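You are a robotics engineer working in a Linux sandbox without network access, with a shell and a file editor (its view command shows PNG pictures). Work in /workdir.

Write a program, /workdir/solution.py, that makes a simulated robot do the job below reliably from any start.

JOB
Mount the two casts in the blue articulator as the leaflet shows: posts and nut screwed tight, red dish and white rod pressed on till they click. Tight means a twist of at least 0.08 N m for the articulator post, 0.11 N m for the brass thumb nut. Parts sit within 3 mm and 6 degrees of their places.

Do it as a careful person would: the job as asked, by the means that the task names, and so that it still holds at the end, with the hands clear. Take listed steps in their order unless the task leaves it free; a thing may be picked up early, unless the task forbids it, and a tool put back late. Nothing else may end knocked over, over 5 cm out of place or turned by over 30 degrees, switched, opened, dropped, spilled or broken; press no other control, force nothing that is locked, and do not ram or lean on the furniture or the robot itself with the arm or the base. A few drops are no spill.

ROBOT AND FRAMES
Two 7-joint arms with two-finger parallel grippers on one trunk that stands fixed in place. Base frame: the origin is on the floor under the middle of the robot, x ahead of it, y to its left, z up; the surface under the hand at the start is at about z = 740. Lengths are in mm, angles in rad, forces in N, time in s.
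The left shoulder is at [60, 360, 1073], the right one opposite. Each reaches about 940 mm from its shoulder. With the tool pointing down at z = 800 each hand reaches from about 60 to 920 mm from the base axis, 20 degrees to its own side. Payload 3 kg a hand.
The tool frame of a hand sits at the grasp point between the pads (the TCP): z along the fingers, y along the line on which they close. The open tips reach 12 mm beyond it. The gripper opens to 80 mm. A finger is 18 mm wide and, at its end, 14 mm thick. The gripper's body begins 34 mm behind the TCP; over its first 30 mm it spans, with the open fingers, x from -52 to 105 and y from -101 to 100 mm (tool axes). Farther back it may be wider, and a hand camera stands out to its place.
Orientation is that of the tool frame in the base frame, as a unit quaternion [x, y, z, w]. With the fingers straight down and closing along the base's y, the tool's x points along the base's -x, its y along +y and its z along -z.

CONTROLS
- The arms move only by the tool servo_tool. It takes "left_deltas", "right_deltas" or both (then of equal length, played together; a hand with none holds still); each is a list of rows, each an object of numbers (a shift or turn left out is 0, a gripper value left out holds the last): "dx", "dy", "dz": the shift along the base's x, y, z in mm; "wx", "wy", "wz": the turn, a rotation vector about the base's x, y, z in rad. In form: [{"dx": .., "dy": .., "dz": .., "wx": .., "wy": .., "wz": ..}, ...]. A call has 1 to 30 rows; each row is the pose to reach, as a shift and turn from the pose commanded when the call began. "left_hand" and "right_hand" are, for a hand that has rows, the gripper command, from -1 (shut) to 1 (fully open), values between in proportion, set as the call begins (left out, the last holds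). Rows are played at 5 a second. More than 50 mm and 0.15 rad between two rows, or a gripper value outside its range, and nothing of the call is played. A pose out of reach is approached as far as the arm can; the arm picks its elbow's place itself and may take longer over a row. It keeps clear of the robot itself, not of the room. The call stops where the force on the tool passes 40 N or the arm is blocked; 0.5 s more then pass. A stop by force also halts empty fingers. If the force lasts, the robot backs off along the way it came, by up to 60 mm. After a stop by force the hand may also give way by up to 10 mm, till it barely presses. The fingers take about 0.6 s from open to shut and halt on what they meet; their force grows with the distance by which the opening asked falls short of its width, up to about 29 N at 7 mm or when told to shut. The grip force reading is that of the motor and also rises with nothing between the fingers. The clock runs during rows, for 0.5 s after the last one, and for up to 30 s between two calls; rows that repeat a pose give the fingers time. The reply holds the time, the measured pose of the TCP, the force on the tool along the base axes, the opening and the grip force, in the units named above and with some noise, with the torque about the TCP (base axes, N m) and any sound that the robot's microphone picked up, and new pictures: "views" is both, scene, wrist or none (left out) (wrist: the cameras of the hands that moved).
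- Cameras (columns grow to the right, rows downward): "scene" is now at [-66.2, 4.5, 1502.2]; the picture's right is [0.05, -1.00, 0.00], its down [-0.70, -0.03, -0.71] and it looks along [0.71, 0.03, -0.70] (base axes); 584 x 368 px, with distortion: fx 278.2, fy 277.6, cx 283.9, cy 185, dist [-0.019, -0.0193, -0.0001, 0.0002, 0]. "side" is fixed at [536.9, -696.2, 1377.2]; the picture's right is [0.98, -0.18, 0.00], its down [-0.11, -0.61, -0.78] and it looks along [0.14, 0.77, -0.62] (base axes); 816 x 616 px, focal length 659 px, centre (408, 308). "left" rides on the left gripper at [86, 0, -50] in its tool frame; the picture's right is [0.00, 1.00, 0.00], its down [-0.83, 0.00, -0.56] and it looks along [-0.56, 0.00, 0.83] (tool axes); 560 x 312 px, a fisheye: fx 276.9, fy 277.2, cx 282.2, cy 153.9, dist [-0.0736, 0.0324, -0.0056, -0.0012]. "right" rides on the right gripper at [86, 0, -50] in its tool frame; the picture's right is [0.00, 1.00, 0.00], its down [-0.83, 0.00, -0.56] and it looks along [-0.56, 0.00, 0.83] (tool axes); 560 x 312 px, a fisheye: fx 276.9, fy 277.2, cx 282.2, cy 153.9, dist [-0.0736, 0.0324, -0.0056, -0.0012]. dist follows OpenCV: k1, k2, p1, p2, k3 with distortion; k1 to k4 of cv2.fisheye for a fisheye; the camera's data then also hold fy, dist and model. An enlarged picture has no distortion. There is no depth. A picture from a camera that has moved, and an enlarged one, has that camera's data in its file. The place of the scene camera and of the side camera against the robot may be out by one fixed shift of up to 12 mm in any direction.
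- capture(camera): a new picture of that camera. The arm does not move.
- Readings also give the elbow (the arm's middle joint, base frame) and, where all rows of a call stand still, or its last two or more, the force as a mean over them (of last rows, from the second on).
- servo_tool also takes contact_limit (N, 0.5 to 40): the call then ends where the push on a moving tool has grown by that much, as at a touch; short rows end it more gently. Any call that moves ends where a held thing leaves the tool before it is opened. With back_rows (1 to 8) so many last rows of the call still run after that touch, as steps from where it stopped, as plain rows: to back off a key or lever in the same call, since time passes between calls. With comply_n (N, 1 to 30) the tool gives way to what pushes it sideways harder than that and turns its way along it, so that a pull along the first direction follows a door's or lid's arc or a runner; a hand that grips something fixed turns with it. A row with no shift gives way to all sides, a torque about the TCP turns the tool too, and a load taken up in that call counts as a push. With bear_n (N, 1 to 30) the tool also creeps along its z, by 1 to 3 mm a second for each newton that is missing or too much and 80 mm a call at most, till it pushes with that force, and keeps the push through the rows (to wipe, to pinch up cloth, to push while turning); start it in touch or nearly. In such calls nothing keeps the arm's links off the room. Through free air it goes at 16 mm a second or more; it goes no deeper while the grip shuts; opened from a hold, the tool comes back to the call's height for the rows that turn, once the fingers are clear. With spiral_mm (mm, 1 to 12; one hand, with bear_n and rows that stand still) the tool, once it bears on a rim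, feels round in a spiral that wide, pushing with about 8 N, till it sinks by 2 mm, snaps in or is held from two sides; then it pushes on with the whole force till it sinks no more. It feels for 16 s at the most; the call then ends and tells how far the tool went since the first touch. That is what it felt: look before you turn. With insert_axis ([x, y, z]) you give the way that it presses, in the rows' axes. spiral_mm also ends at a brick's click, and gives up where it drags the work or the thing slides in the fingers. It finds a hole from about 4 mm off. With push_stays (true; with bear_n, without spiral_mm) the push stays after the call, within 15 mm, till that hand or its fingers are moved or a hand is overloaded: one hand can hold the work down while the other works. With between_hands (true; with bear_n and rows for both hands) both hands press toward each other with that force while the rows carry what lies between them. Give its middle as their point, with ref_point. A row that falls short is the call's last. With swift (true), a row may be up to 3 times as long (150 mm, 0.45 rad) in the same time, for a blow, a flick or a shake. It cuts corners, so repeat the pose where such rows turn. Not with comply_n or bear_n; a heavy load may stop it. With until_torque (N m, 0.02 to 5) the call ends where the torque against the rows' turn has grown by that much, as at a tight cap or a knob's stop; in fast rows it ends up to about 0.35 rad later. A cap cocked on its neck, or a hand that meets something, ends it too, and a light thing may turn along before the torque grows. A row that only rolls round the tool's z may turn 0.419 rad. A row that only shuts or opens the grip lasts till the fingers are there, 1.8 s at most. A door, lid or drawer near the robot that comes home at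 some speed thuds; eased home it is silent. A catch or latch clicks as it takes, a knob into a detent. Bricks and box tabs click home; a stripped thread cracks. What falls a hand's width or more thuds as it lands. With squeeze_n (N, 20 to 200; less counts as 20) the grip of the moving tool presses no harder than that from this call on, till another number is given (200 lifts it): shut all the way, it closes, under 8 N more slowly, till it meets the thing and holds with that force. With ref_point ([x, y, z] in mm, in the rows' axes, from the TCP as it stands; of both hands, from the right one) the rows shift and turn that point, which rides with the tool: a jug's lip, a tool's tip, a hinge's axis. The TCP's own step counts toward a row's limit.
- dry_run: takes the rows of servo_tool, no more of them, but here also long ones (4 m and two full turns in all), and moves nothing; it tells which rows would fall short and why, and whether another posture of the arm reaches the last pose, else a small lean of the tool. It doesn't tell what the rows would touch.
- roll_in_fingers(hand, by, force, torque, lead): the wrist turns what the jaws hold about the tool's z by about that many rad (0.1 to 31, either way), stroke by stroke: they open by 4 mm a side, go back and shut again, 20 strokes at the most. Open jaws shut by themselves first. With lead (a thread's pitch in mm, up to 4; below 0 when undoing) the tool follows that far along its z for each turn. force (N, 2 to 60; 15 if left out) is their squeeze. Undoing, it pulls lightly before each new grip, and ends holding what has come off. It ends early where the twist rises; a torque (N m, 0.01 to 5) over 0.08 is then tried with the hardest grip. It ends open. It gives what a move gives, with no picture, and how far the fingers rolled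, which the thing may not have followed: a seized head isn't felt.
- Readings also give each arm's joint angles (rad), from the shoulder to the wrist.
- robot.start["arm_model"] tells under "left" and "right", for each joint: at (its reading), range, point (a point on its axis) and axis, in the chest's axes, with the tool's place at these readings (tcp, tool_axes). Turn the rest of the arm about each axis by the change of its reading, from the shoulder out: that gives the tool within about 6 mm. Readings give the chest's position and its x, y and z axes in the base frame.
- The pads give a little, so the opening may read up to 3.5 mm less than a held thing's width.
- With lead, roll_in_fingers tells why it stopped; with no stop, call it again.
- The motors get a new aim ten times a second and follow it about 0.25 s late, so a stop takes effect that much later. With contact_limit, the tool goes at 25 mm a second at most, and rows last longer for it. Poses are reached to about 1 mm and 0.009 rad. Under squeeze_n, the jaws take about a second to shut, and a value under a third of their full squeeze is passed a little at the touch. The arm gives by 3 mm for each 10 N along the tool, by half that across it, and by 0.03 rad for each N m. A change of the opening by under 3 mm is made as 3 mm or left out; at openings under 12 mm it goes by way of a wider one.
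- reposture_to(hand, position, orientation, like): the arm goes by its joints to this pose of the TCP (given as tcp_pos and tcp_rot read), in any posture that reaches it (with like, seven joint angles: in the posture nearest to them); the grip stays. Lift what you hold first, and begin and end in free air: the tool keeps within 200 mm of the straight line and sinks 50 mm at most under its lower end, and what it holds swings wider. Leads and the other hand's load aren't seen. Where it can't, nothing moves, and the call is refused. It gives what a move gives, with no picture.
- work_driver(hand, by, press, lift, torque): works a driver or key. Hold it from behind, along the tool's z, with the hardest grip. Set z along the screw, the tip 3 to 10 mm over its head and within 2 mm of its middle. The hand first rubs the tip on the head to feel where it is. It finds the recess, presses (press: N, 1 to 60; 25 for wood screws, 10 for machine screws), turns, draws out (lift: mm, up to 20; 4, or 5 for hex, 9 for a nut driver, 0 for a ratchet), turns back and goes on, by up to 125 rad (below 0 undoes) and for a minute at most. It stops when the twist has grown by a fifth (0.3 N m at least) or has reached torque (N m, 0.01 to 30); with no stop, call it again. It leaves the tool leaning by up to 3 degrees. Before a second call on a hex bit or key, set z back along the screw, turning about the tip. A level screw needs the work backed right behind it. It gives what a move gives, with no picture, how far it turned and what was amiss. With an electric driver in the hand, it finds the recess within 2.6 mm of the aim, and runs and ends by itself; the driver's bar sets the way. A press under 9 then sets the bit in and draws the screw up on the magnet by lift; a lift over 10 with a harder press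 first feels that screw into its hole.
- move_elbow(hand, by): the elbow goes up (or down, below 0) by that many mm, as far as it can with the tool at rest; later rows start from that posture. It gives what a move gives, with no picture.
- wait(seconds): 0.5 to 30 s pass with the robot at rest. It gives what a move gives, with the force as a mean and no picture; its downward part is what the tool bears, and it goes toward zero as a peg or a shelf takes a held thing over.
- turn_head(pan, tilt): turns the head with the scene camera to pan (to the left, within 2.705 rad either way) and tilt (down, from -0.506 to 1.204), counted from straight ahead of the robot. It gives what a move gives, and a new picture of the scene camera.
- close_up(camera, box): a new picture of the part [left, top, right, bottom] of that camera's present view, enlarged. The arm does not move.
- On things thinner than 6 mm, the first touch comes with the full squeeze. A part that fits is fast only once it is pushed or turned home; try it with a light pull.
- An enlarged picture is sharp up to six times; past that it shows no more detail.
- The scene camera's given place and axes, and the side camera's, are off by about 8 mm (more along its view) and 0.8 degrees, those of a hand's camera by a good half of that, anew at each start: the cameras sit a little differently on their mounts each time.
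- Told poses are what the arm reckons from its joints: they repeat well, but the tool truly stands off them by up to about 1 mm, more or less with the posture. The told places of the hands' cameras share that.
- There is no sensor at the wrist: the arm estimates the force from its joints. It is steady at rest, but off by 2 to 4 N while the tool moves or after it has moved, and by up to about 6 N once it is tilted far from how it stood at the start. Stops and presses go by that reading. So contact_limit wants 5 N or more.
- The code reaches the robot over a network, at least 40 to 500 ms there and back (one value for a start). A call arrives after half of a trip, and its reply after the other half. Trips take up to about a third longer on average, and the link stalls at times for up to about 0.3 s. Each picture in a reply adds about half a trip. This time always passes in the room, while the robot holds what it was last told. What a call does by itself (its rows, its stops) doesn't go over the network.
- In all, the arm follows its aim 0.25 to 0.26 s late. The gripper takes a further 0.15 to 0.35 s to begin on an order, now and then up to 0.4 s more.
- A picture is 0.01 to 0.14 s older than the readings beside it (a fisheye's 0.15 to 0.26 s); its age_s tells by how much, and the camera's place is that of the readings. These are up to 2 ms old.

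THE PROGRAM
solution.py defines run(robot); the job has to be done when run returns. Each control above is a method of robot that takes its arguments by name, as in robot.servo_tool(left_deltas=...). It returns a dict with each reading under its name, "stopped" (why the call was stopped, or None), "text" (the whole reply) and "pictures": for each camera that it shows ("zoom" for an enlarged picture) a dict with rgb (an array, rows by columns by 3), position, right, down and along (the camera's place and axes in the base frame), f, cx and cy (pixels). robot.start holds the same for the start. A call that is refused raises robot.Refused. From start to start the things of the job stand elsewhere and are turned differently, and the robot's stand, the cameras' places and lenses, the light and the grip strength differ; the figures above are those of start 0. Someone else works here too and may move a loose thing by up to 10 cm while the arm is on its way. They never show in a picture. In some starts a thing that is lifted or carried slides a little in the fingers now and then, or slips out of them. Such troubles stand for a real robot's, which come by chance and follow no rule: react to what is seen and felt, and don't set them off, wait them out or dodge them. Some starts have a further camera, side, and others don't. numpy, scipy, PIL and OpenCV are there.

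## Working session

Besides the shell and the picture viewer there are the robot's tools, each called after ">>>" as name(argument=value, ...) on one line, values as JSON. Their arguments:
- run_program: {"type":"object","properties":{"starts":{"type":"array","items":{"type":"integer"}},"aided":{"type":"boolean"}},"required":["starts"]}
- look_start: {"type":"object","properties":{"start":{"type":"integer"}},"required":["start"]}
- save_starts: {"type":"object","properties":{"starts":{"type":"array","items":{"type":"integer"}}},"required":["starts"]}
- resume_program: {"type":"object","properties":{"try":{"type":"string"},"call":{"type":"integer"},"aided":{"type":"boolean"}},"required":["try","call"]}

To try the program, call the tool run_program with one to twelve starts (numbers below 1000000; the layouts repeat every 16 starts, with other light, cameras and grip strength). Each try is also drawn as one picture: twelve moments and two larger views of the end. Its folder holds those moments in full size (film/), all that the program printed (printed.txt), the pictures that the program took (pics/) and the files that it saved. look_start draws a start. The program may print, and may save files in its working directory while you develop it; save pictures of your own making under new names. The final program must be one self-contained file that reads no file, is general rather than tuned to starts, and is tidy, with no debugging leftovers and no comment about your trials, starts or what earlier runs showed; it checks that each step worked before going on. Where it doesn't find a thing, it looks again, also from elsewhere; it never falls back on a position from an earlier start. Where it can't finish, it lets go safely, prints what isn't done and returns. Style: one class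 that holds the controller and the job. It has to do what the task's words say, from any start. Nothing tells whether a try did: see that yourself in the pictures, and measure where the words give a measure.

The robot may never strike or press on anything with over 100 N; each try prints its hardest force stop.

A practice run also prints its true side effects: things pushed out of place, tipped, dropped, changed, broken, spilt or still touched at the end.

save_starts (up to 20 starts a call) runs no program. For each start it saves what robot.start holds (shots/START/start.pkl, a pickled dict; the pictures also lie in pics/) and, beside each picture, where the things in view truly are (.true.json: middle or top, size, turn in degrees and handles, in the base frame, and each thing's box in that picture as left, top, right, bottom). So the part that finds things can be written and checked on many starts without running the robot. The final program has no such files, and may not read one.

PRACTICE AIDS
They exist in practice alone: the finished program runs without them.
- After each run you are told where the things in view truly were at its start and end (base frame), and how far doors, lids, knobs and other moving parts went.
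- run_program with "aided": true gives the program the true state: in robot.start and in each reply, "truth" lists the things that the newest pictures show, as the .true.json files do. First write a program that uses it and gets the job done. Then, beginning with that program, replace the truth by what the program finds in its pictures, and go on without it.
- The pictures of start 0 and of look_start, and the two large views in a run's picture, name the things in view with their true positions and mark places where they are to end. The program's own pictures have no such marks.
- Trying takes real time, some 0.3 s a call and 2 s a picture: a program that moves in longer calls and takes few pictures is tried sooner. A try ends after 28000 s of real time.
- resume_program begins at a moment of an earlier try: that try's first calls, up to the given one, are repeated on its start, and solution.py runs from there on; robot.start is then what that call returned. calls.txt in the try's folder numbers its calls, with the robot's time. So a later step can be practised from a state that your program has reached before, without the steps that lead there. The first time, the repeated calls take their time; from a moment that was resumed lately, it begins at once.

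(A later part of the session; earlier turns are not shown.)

```bash
cd /workdir && ls && wc -l src/*.py
```

```text
E11.pkl
E6.pkl
Es.pkl
Es2.pkl
build.py
cal.pkl
cl62.pkl
col.pkl
data.py
dev.py
dev1.py
devlib.py
drops.txt
e.py
e1.py
e10.py
e11.py
e12.py
e13.py
e14.py
e15.py
e2.py
e20.py
e21.py
e22.py
e23.py
e24.py
e25.py
e26.py
e3.py
e4.py
e5.py
e6.py
e7.py
e8.py
e9.py
ex77.py
exp.py
explib.py
found.pkl
geo.py
lg.sh
m.png
measure.py
mk95.py
mont.py
o1.txt
o2.txt
one.py
pics
plain.py
pm.py
r1.txt
r2.txt
rec.py
recA.txt
recB.txt
resume.txt
runs
seg.sh
shots
showshots.py
sm.sh
sol.py
sol_old.py
solution.py
solution_v6.py
src
src_v1
src_v2
src_v3
src_v4
src_v5
src_v6
st.py
start0
stock17.pkl
stock20.pkl
stock22.pkl
stock28.pkl
sub.py
t1.py
t10.py
t11.py
t12.py
t13.py
t14.py
t15.py
t16.py
t17.py
t18.py
t19.py
t2.py
t20.py
t21.py
t22.py
t23.py
t24.py
t25.py
t26.py
t27.py
t28.py
t29.py
t3.py
t30.py
t31.py
t32.py
t33.py
t34.py
t35.py
t36.py
t37.py
t38.py
t39.py
t4.py
t40.py
t41.py
t42.py
t43.py
t44.py
t45.py
t46.py
t47.py
t47_.py
t48.py
t49.py
t5.py
t6.py
t60.py
t61.py
t62.py
t63.py
t64.py
t65.py
t66.py
t67.py
t7.py
t8.py
t9.py
t_lay.py
top.py
vw.py
w95.pkl
worlds.pkl
   106 src/arm.py
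   259 src/find.py
   232 src/geo.py
    21 src/head.py
   867 src/job.py
   198 src/parts.py
   490 src/plan.py
   214 src/sight.py
  2387 total
```

```bash
cd /workdir && ls runs/036_start95 && wc -l runs/036_start95/log.txt && cut -c1-220 runs/036_start95/log.txt | head -120
```

```text
calls.txt
film
film.png
log.txt
pics
printed.txt
solution.py
state_1.pkl
state_101.pkl
state_33.pkl
state_75.pkl
views.pkl
61 runs/036_start95/log.txt
035_start95 107
  1615 #1 place guide pin
  1615 #1 search guide pin
  1688 PRINT guide pin: the guide pin isn't in sight
  1688 #33 place guide pin
  1688 #33 search guide pin
  1717 #39 untangle left
  1779      FOUND (744.5 128.7 739.0|y-117.6 l23.0) mid [757. 153. 804.] []
  1798      fit follow_frame frame 2 0.70/0.56 (652.2 81.4 739.4|y0.1 l0.0) d [-0.   0.5 -0.6]
  1798      fit likeliest bow 2 0.65/0.56 (657.2 80.5 850.2|y0.6 l0.3) d [-1.4 -2.4 -0.2]
  1798      fit likeliest bow 2 0.65/0.56 (657.2 80.5 850.2|y0.6 l0.3) d [-1.  -0.9 -0. ]
  1798      CHECK bow (-1.0 -0.9 -0.0|y0.5 l0.3) nominal (-1.0 -0.9 -0.0|y0.5 l0.3)
  1806      fit measure guide pin 2 0.05/0.01 (745.3 117.5 739.7|y-116.1 l25.3) d [ 9.1  5.9 -3.1]
  1806      fit measure guide pin 1 0.50/0.20 (642.2 179.6 747.1|y-37.9 l90.8) d [-0.2  0.   0.2]
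  1806 PRINT guide pin: the guide pin isn't where it was
  1806 #75 place guide pin
  1806 #75 search guide pin
  1862    #99 servo {} [ 660.8 -144.2 1014.2] F [-2.  0. -0.] w 0.0 | heard: thud, thud / stopped in row 5 (right hand): the held thing left the tool; the commanded pose is now the measured one
  1864 #99 untangle right
  1868 PRINT guide pin: the right arm didn't get there (stopped in row 5 (right hand): the held thing left the tool; the commanded pose is now the measured one)
  1868 #101 place guide pin
  1868 #101 search guide pin
  1946      FOUND (679.7 -74.8 752.7|y-179.5 l90.4) mid [750. -74. 752.] []
  1946 #134 inspect guide pin
  1970      fit measure guide pin 3 0.59/0.52 (679.1 -75.9 752.4|y-174.4 l90.2) d [-0.3  1.1 -0.6]
  1970      fit measure guide pin 1 0.69/0.58 (679.2 -76.0 752.4|y-174.2 l90.2) d [0. 0. 0.]
  1970 #142 hand_over guide pin guide pin
  2013      fit measure guide pin 2 0.58/0.53 (679.2 -75.5 751.2|y179.2 l89.8) d [-1.2 -0.4  0.1]
  2013      fit measure guide pin 1 0.68/0.62 (679.4 -75.5 751.6|y179.3 l90.0) d [0.3 0.1 0.2]
  2013 #148 take guide pin right cost18.1 (779.2 -74.2 761.3|y1 t0.2) -> (583.2 -121.3 1009.0|y90 t0.0) open24 aside0
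  2028      creep short -0.4 (779.7 -74.0 760.9|y1 t0.2)
  2030      width 6.8
  2046      held [-0.  -0.2  0.6] [ 0.  -0.3 -0. ]
  2046 #156 take guide pin left cost0.6 (583.2 -90.4 999.9|y90 t89.8) -> (583.2 79.7 898.4|y-89 t0.0) open30 aside0
  2052      creep short 0.2 (583.8 -90.2 1000.5|y90 t89.9)
  2054      width 15.6
  2078      fit follow_frame frame 2 0.68/0.58 (652.2 81.4 739.7|y0.1 l0.0) d [0.  0.  0.3]
  2084      creep short 0.8 (583.7 79.4 1025.7|y-89 t0.3)
  2084      held [-0.5  1.1  0.2] [-0.1  0.1  0.1]
  2084      fit follow_frame frame 1 0.69/0.55 (652.1 81.5 739.9|y0.2 l0.0) d [-0.1  0.1  0.2]
  2084      fit follow_frame frame 3 0.71/0.61 (652.2 81.4 739.8|y0.1 l0.0) d [ 0.1 -0.1 -0.1]
  2084      fit refit bow 3 0.67/0.58 (657.2 80.5 850.5|y0.7 l0.5) d [-0.  -0.  -0.1]
  2084 #171 insert guide pin left 
  2091      creep short 0.1 (582.6 78.8 984.5|y-89 t0.3)
  2094      creep short -0.1 (582.6 78.4 966.3|y-89 t0.3)
  2094      insert True [ 0.2 -1.  67.9]
  2104      fit follow_frame frame 2 0.68/0.58 (652.1 81.3 739.8|y0.3 l0.0) d [-0.1 -0.1  0.1]
  2104      fit refit bow 2 0.62/0.51 (657.2 80.5 850.7|y0.6 l0.6) d [0.1 0.1 0.1]
  2104      fit likeliest guide pin 2 0.54/0.47 (582.7 80.0 767.9|y2.4 l0.2) d [-0.7  0.3  0. ]
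  2104      fit likeliest guide pin 2 0.54/0.47 (582.7 80.0 767.9|y2.3 l0.2) d [-0.5  0.3  0. ]
  2104      CHECK guide pin (-0.5 0.3 0.0|y-0.0 l0.2) nominal (-1.4 -1.0 0.0|y0.4 l0.2)
  2108 #182 take guide pin left cost0.5 (582.9 79.8 898.9|y-44 t0.2) -> (582.9 79.8 1098.9|y-44 t0.2) open32 aside0
  2113      creep short -0.1 (583.2 79.7 898.7|y-44 t0.6)
  2114      width 15.8
  2123      fit follow_frame frame 2 0.68/0.50 (652.1 81.3 739.4|y0.1 l0.1) d [-0.   0.  -0.4]
  2123      fit refit bow 2 0.66/0.57 (657.5 81.4 850.2|y0.1 l0.6) d [ 0.3  0.8 -0.1]
  2123      fit likeliest guide pin 2 0.58/0.53 (583.1 81.9 767.5|y-0.2 l0.6) d [-0.4  0.6  0.1]
  2123      fit likeliest guide pin 2 0.58/0.53 (583.1 81.9 767.5|y-0.1 l0.6) d [-0.4  0.6  0.1]
  2123      CHECK guide pin (-0.4 0.6 0.1|y-0.0 l0.6) nominal (-1.0 0.8 0.1|y-0.1 l0.6)
  2130 PRINT The casts are mounted.
  2130 real 707 s, cpu 139 s
```

```bash
cd /workdir && cat src/job.py | sed -n 1,450p
```

```text
# ---------------------------------------------------------------- the controller and the job

ROW_KEYS = ("dx", "dy", "dz", "wx", "wy", "wz")
SURVEY_ORDER = ("bow", "orange plate", "bite record", "dish", "lower cast", "upper cast", "black plate", "nut",
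                "post", "post", "guide pin", "rod", "cast board")
SEEN, SURE = 0.24, 0.36
ATTEMPTS = 16

# Raised where something went otherwise than planned, so that the step is begun anew.
Setback = RuntimeError


def headroom(kind):
    return 55 if kind == "guide pin" else 32


class Mounting:
    """Drives the two arms through the leaflet's steps."""

    def __init__(self, robot):
        self.robot = robot
        self.state = dict(robot.start)
        self.fisheyes = {hand: robot.capture(camera=hand)["pictures"][hand] for hand in SIDES}
        self.lenses = {name: Record(mount=np.eye(4), gain=np.ones(3)) for name in (*SIDES, "scene")}
        self.at_work = set()
        self.load = None
        self.things = []
        self.mounted = {}
        self.fast = set()
        self.clicked = self.frame_is_near = False
        self.setbacks = Counter()
        self.clutter = np.zeros((0, 3))
        self.area = self.wood = self.table_edge = None
        self.assembly_views = defaultdict(list)

    # ------------------------------------------------------------ what is known

    @property
    def frame(self):
        return self.mounted["frame"]

    def others(self, *left_out):
        left_out += (self.load.part,) if self.load else ()
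        return [one for one in self.things if not one.lost and not any(one is other for other in left_out)]

    def world(self, *left_out):
        return surroundings(self.others(*left_out), self.clutter)

    def load_of(self, hand):
        return self.load if self.load and self.load.hand == hand else None

    def load_pose(self):
        return self.tool(self.load.hand) @ self.load.held

    def scenery(self, *left_out):
        return [(MODELS[one.kind], one.pose) for one in self.others(*left_out)]

    def loose(self, kind=None):
        return [one for one in self.things if not one.step and one.kind in GRIPS and kind in (None, one.kind)]

    def seat(self, one):
        """Where a step's part belongs, going by the part that it goes on. One that settles by itself
        is drawn halfway toward the frame's line, so that the stack stays straight."""
        nominal = seats(self.frame.pose)[one.base]
        off = inv(nominal) @ self.mounted[one.base].pose
        share = 0.5 if one.depth < 6 else 1.0
        return nominal @ pose((*share * off[:2, 3], 0)) @ spin(share * heading(off)) @ one.place

    def shift(self, part, where):
        """Gives a mounted part a new pose, and takes along all that is on it."""
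        moved, part.pose = where @ inv(part.pose), where
        for name, other in self.mounted.items():
            if name != "frame" and STEP_NAMED[name].base == part.step:
                self.shift(other, moved @ other.pose)

    def unmount(self, one):
        """Takes a step for undone, and all that build on it."""
        self.mounted.pop(one.name).step = None
        self.fast.discard(one.name)
        for other in STEPS:
            if other.base == one.name and other.name in self.mounted:
                self.mounted[other.name].lost = True
                self.unmount(other)

    def undone(self):
        return [one for one in STEPS if one.name not in (self.fast if one.twist or one.click else self.mounted)]

    # ------------------------------------------------------------ moving

    def note(self, reply):
        self.state.update(reply)
        self.clicked |= any(line.startswith("heard") and "snap" in line for line in reply["text"].splitlines())
        return reply

    def tool(self, hand):
        return pose(self.state[hand + "_tcp_pos"], Rotation.from_quat(self.state[hand + "_tcp_rot"]).as_matrix())

    def opening(self, hand):
        return self.state[hand + "_gripper_width"]

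    def play(self, hand, poses, **options):
        """Sends the tool through the poses. Returns why it stopped early, or None."""
        base = self.tool(hand)
        for first in range(0, len(poses), 30):
            chunk = poses[first:first + 30]
            moves = [np.r_[p[:3, 3] - base[:3, 3], rotvec(p @ inv(base))] for p in chunk]
            rows = [dict(zip(ROW_KEYS, move.tolist())) for move in moves]
            stopped = self.note(self.robot.servo_tool(**{hand + "_deltas": rows}, **options))["stopped"]
            if stopped:
                break
            base = chunk[-1]
        if self.load_of(hand) and (self.opening(hand) < self.load.width - 2.5 or "left the tool" in (stopped or "")):
            self.catch_up()
        return stopped

    def catch_up(self):
        """The held part has slipped: gives it up for lost, or finds how it hangs in the fingers now."""
        load, part = self.load, self.load.part
        part.pose, self.load = self.load_pose(), None
        self.play(load.hand, [self.tool(load.hand)] * 6)
        if self.opening(load.hand) < 3:
            part.lost = True
            raise Setback(f"the {part.kind} slipped out of the fingers")
        self.load, load.width = load, self.opening(load.hand)
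        self.weigh_up()
        raise Setback(f"the {part.kind} slid in the fingers")

    def glide(self, hand, *goals, pace=35, **options):
        poses = [self.tool(hand)]
        for goal in goals:
            leg = stations(hand, poses[-1], goal, pace)
            poses += leg[:-1] + [goal] * (2 if len(leg) > 2 else 1)
        return self.play(hand, poses[1:] + poses[-1:] * (len(leg) <= 2), **options)

    def miss(self, hand, goal):
        """How far the tool is off a pose, counting a degree as a millimetre."""
        tool = self.tool(hand)
        return max(norm(tool[:3, 3] - goal[:3, 3]), norm(rotvec(tool @ inv(goal))) / DEG)

    def travel(self, hand, goal, opening=None, alone=True):
        """Moves through free air, clear of all known things. To be alone, it parks the other hand first."""
        other, world, load = OTHER[hand], self.world(), self.load_of(hand)
        if other in self.at_work and alone:
            self.park(other)
        if other in self.at_work:
            held = [carry(self.load_pose(), MODELS[self.load.kind].coarse)] if self.load_of(other) else []
            world.points = np.concatenate([world.points, hand_cloud(self.tool(other), self.opening(other)), *held])
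        self.at_work.add(hand)
        joints = self.state[hand + "_joint angles"]
        if max(abs(joints[0]), abs(joints[2])) > 1.8:
            self.untangle(hand)
        options = {} if opening is None else {hand + "_hand": float(opening / 40 - 1)}
        stops = route(world, hand, self.tool(hand), goal, max(self.opening(hand), opening or 0), load)
        stopped = self.glide(hand, *stops, pace=25 if load else 38, **options)
        if not stopped and self.miss(hand, goal) > 2:
            stopped = self.glide(hand, goal)
        if stopped or self.miss(hand, goal) > 4:
            self.untangle(hand)
            raise Setback(f"the {hand} arm didn't get there ({stopped or 'out of reach'})")

    def untangle(self, hand):
        """Rises, and takes an easy posture there."""
        tool = self.tool(hand)
        self.glide(hand, raised(tool, max(TABLE + 300 - tool[2, 3], 0)))
        self.reposture(hand, within_reach(hand, pose((max(tool[0, 3], 620), tool[1, 3], TABLE + 330)) @ DOWN))

    def reposture(self, hand, tool):
        place, turn = tool[:3, 3].tolist(), Rotation.from_matrix(tool[:3, :3]).as_quat().tolist()
        self.note(self.robot.reposture_to(hand=hand, position=place, orientation=turn, like=EASY_JOINTS))

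    def park(self, hand):
        self.travel(hand, parking(hand), alone=False)
        self.at_work.discard(hand)

    def creep(self, hand, goal, limit=7.0):
        """Moves straight and ever more slowly to a pose, and stops at a touch. Returns how far it stayed short."""
        start = self.tool(hand)
        length = norm(goal[:3, 3] - start[:3, 3])
        left = [0.0, 0.0]
        while left[0] < length:
            left.insert(0, left[0] + np.clip(0.25 * left[0], 1.3, 5))
        turn = rotvec(start @ inv(goal))
        way = [nudge(goal, np.r_[start[:3, 3] - goal[:3, 3], turn] * rest / max(length, 1e-3)) for rest in left[1:]]
        self.play(hand, way, contact_limit=limit)
        return float((goal[:3, 3] - self.tool(hand)[:3, 3]) @ unit(goal[:3, 3] - start[:3, 3]))

    def set_fingers(self, hand, width):
        self.play(hand, [self.tool(hand)], **{hand + "_hand": float(np.clip(width / 40 - 1, -1, 1))})

    # ------------------------------------------------------------ looking

    def shoot(self, hand, point, radius):
        """An enlarged picture of what lies within a radius of a point."""
        lens = self.lenses[hand]
        local = carry(inv(self.tool(hand) @ CAMERA @ lens.mount), point)
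        half = np.clip(radius * norm(local) / local[2] ** 2, 0.17, 0.75)
        box = fisheye_box(self.fisheyes[hand], local[:2] / local[2], half)
        view = make_view(self.robot.close_up(camera=hand, box=box)["pictures"]["zoom"], lens, self.opening(hand))
        view.carried = [(MODELS[self.load.kind], self.load_pose())] if self.load else []
        return view

    def look(self, hand, part, radius, earlier=(), toward=None, slope=30):
        """Takes a picture of a part from a free place that sees it well, and otherwise than the earlier views."""
        here = self.tool(hand)
        tool = plan_look(hand, part, radius, earlier, [here, here if toward is None else toward], slope,
                         self.world(), self.scenery(part), self.load)
        if tool is None:
            raise Setback(f"found no place to look at the {part.kind} from")
        self.travel(hand, tool)
        return self.shoot(hand, middle_of(part), radius)

    def nearer_hand(self, part):
        return min(SIDES, key=lambda hand: norm(part.pose[:3, 3] - shoulder(hand)) - 60 * (hand in self.at_work))

    def find_frame(self):
        """The frame's rough place, from the head's camera."""
        area = np.array([(300, -700), (1200, 700)])
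        for pan, tilt in ((0, 0.78), (0.5, 0.78), (-0.5, 0.78), (0, 1.0)):
            height, width = self.note(self.robot.turn_head(pan=pan, tilt=tilt))["pictures"]["scene"]["rgb"].shape[:2]
            box = [int(v) for v in (0.25 * width, 0.25 * height, 0.75 * width, 0.75 * height)]
            view = make_view(self.robot.close_up(camera="scene", box=box)["pictures"]["zoom"], self.lenses["scene"])
            found = find("frame", [view], area, [])
            if found and found.score > 0.15:
                return found.pose
        raise Setback("the blue frame isn't in sight")

    def sweep(self, hand, middle):
        """Pictures from above of one side of the table."""
        views = []
        for aside in (420, 290, 160, 30):
            point = np.array([middle[0] - 50, middle[1] + aside * SIDES[hand], TABLE])
            self.travel(hand, within_reach(hand, vantage(point, 340, 0, 10)))
            views.append(self.shoot(hand, point, 225))
        return views

    def survey(self):
        """Finds the frame, calibrates the hand cameras on it, and finds the other things."""
        for hand in SIDES:
            self.reposture(hand, parking(hand))
        where = self.find_frame()
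        views = []
        for hand in SIDES:
            fingers = []
            for width in (30, 80):
                self.set_fingers(hand, width)
                fingers.append(self.shoot(hand, self.tool(hand)[:3, 3], width / 2 + 18))
            self.lenses[hand].gain = white_balance(fingers[-1])
            above = self.sweep(hand, where[:3, 3])
            found = find("frame", above, square(where[:3, 3], 150), [])
            if not found or found.score < 0.1:
                raise Setback("the blue frame isn't where it seemed to be")
            around = []
            for azimuth, slope in ((25, 35), (-35, 50), (-70, 20), (-130, 25)):
                point = found.pose[:3, 3] + 15 * UP
                self.travel(hand, within_reach(hand, vantage(point, 300, azimuth * SIDES[hand], slope)))
                around.append(self.shoot(hand, point, 135))
            where, score = calibrate(self.lenses[hand], found.pose, around + above[2:], fingers)
            if score < 0.35:
                raise Setback(f"the {hand} camera couldn't be calibrated")
            views += above + around[:2]
        self.take_stock(where, views)

    def take_stock(self, frame, views):
        self.things = [thing("frame", pose((*frame[:2, 3], TABLE)) @ spin(heading(frame)))]
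        self.things[0].step, self.mounted["frame"] = "frame", self.things[0]
        self.area = np.array([frame[:2, 3] - (300, 600), frame[:2, 3] + (260, 600)])
        for kind in SURVEY_ORDER:
            found = find_any_way(kind, views, self.area + [(20, 80), (-60, -80)], self.scenery())
            if kind not in BOARDS or found.score > 0.2:
                self.things.append(thing(kind, found.pose if found.score else frame))
                self.things[-1].lost = kind not in BOARDS and found.score < SEEN
        pin = self.loose("guide pin")[0]
        if not pin.lost and lean(pin.pose) < 10:
            holder = pose((*pin.pose[:2, 3], TABLE + 8))
            starts = [holder @ spin(yaw) @ inv(pose(PIN_HOLDER)) for yaw in range(0, 360, 6)]
            self.things.append(thing("parts board", best_fit("parts board", starts, views, self.scenery()).pose))
        self.wood, covered = bare_table(views, self.area)
        self.table_edge = self.area[0, 0] + GRID * np.median(self.wood[self.wood.any(1)].argmax(1))
        covered &= ~footprints(self.others(), self.area, covered.shape, 12)
        self.clutter = clutter_points(views, covered, self.area, frame[0, 3] + 125)
        self.wood |= footprints(self.others(), self.area, covered.shape, 10)
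        world = self.world()
        for part in self.loose():
            part.pose = settled(part.kind, part.pose, world)

    def spot(self, part, views, area):
        """The best fit of a part in an area, however it lies: on the table or on the articulator."""
        scenery, kinds = self.scenery(part), [part.kind] + ["fallen pin"] * (part.kind == "guide pin")
        area = np.maximum(area, [(self.table_edge - 40, -np.inf), (self.table_edge + 40, -np.inf)])
        fits = [find_any_way(kind, views, area, scenery, (0, 8), 0.42) for kind in kinds]
        around = square(self.frame.pose[:3, 3], 105)
        around = np.array([np.maximum(area[0], around[0]), np.minimum(area[1], around[1])])
        if part is not self.frame and likeliest(fits).score < 0.42 and (around[1] - around[0]).min() > 40:
            broad = [one for one in self.mounted.values() if one.kind not in SLENDER]
            top = max(one.pose[2, 3] + MODELS[one.kind].high[2] for one in broad)
            floors = np.arange(14, top - TABLE + 6, 8)
            fits += [find_any_way(kind, views, around, scenery, floors, 0.42) for kind in kinds]
        return likeliest(fits)

    def measure(self, part, views):
        """Fits a loose part anew to views of its place. It has to be there in the last of them, too."""
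        scenery, model = self.scenery(part), MODELS[part.kind]
        area = square(middle_of(part), model.radius + 20)
        best = likeliest([judged(part.kind, part.pose, views, scenery, (6, 4, 2.5, 1.5), leeway_of(5, 4, 8, 10)),
                          find(part.kind, views, area, scenery)])
        if best.score < 0.33:
            best = likeliest([best, self.spot(part, views, area)])
        last = judged(part.kind, best.pose, views[-1:], scenery, (1.5,), leeway_of(1, 1, 1, 1))
        if best.score < SEEN or last.score < 0.55 * best.score:
            part.lost = True
            raise Setback(f"the {part.kind} isn't where it was")
        part.pose = settled(part.kind, best.pose, self.world(part))

    def inspect(self, part):
        """Measures a loose part anew from close by."""
        hand, views = self.nearer_hand(part), []
        for _ in range(3):
            views.append(self.look(hand, part, MODELS[part.kind].radius + 45, views))
        self.notice_moves(self.shoot(hand, middle_of(part), 200))
        self.measure(part, views)

    def notice_moves(self, view):
        """Looks for any loose part whose place a view shows empty."""
        for part in self.loose():
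            before, shown = part.pose, next(tints(MODELS[part.kind], part.pose, view, self.scenery(part)))
            if len(shown) > 70 and shown.mean() < 0.07:
                self.search(part)
                if norm(part.pose[:3, 3] - before[:3, 3]) > 10:
                    raise Setback(f"the {part.kind} has been moved")

    def search(self, part):
        """Looks for a part that isn't where it was: first around that place, then all over the table."""
        part.lost = True
        middle = middle_of(part)
        middle[0] = max(middle[0], self.table_edge + 100)
        around = thing("dish", pose((*middle[:2], TABLE + 25)))
        hand, views = self.nearer_hand(around), []
        for _ in range(3):
            views.append(self.look(hand, around, 190, views, slope=15))
        found = self.spot(part, views, square(middle, 210))
        if found.score < SURE:
            for hand in SIDES:
                views += self.sweep(hand, self.area.mean(0))
            for _ in range(3):
                views.append(self.look(self.nearer_hand(self.frame), self.frame, 130, views[11:], slope=50))
            found = likeliest([found, self.spot(part, views, self.area)])
        if found.score < SEEN - 0.06:
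            raise Setback(f"the {part.kind} isn't in sight")
        part.pose, part.lost = settled(part.kind, found.pose, self.world()), False

    def follow_frame(self, views):
        """Fits the frame anew and takes all that is on it along. Returns how far it moved, or None if it is gone."""
        scenery = self.scenery(self.frame)
        found = judged("frame", self.frame.pose, views, scenery, (8, 4, 2, 1.5), leeway_of(8, 0.7, 0.1, 5))
        if found.score < SEEN - 0.04:
            return None
        ends = [(-70, 0, 0), (70, 0, 0)]
        before = carry(self.frame.pose, ends)
        self.shift(self.frame, pose(found.pose[:3, 3]) @ spin(heading(found.pose)))
        return np.linalg.norm(carry(self.frame.pose, ends) - before, axis=1).max()

    def refit(self, part, views):
        """Fits a mounted part anew, close to where it was. Says whether it was seen there."""
        found = judged(part.kind, part.pose, views, self.scenery(part), (3, 2, 1.5, 1), leeway_of(1.5, 0.7, 0.5, 2))
        if found.score > 0.15:
            self.shift(part, found.pose)
        return found.score > 0.15

    def view_assembly(self, hand, part, views=(), count=2):
        """Fresh views of a mounted part, to which the frame is fitted."""
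        views = list(views)
        while len(views) < count:
            views.append(self.look(hand, part, 110, views, slope=45))
        if self.follow_frame(views) is None:
            if count < 4:
                return self.view_assembly(hand, self.frame, views, 4)
            self.find_frame_again()
        self.assembly_views[hand] = views
        return views

    def find_frame_again(self):
        before = self.frame.pose
        try:
            self.search(self.frame)
        finally:
            found, self.frame.pose, self.frame.lost = self.frame.pose, before, False
        self.shift(self.frame, found)
        self.frame_is_near = "red dish" in self.mounted
        raise Setback("the frame has moved")

    # ------------------------------------------------------------ handling

    def reach_for(self, plan, planner):
        """Looks at a plan's part from close by, and has it planned again for that hand. Ends over the part."""
        part, hand, model = plan.part, plan.hand, MODELS[plan.part.kind]
        views = []
        for _ in range(3):
            over = part.pose @ plan.grasp @ pose((0, plan.aside, -STAND_OFF))
            if not views:
                views.append(self.look(hand, part, model.radius + 35, [Record(eye=(over @ CAMERA)[:3, 3])], over))
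                self.notice_moves(self.shoot(hand, middle_of(part), 200))
            self.travel(hand, over, plan.opening)
            views.append(self.shoot(hand, middle_of(part), model.radius + 20))
            self.measure(part, views)
            plan = planner(hand, self.tool(hand))
            if not plan:
                raise Setback("found no way to take it")
            if self.miss(hand, part.pose @ plan.grasp @ pose((0, plan.aside, -STAND_OFF))) < 9:
                return plan
        raise Setback(f"couldn't make out how the {part.kind} lies")

    def take(self, plan):
        """From over a part: goes down, pinches it and checks the grip."""
        hand, part = plan.hand, plan.part
        tool = part.pose @ plan.grasp @ pose((0, plan.aside, 0))
        self.glide(hand, tool @ pose((0, 0, -STAND_OFF)), **{hand + "_hand": float(plan.opening / 40 - 1)})
        short = self.creep(hand, tool)
        if short < 3.5:
            if self.state["stopped"]:
                self.glide(hand, self.tool(hand) @ pose((0, 0, -1)))
            elif self.miss(hand, tool) > 0.6:
                self.glide(hand, tool)
            self.set_fingers(hand, 0)
        if short >= 3.5 or not -4.5 < self.opening(hand) - plan.width < 3.5:
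            part.failed.append(tool)
            self.set_fingers(hand, plan.opening)
            self.glide(hand, tool @ pose((0, 0, -STAND_OFF)), pace=10)
            raise Setback(f"the fingers didn't get hold of the {part.kind}")
        held = inv(self.tool(hand)) @ pose(tool[:3, 1] * plan.aside) @ part.pose
        self.load = Record(part=part, kind=part.kind, held=held, width=self.opening(hand), hand=hand,
                           origin=part.pose, tried=[])

    def lift(self, hand):
        """Draws the held part off its peg or out of its holder."""
        where = self.load.part.pose
        way = (where[:3, 2] if lean(where) < 8 else UP) * headroom(self.load.kind)
        self.glide(hand, pose(way) @ self.tool(hand), pace=7)

    def weigh_up(self, view=None):
        """Fits the held part to a view; it may have slid or turned between the pads."""
        load, tool, model = self.load, self.tool(self.load.hand), MODELS[self.load.kind]
        view = view or self.shoot(load.hand, carry(self.load_pose(), model.middle), model.radius + 30)
        view.carried, scenery = [], self.scenery(*self.loose())
        pivot = tool @ pose((0, 0, 2.5))
        down = unit(tool[:3, 1] * tool[2, 1] - UP)

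        def rated(start, reaches, leeway):
            where, edges = fit(model, start, [view], scenery, reaches, leeway, pivot)
            return Record(pose=where, score=edges * (1 + agreement(model, where, [view], scenery)) / 2)
```

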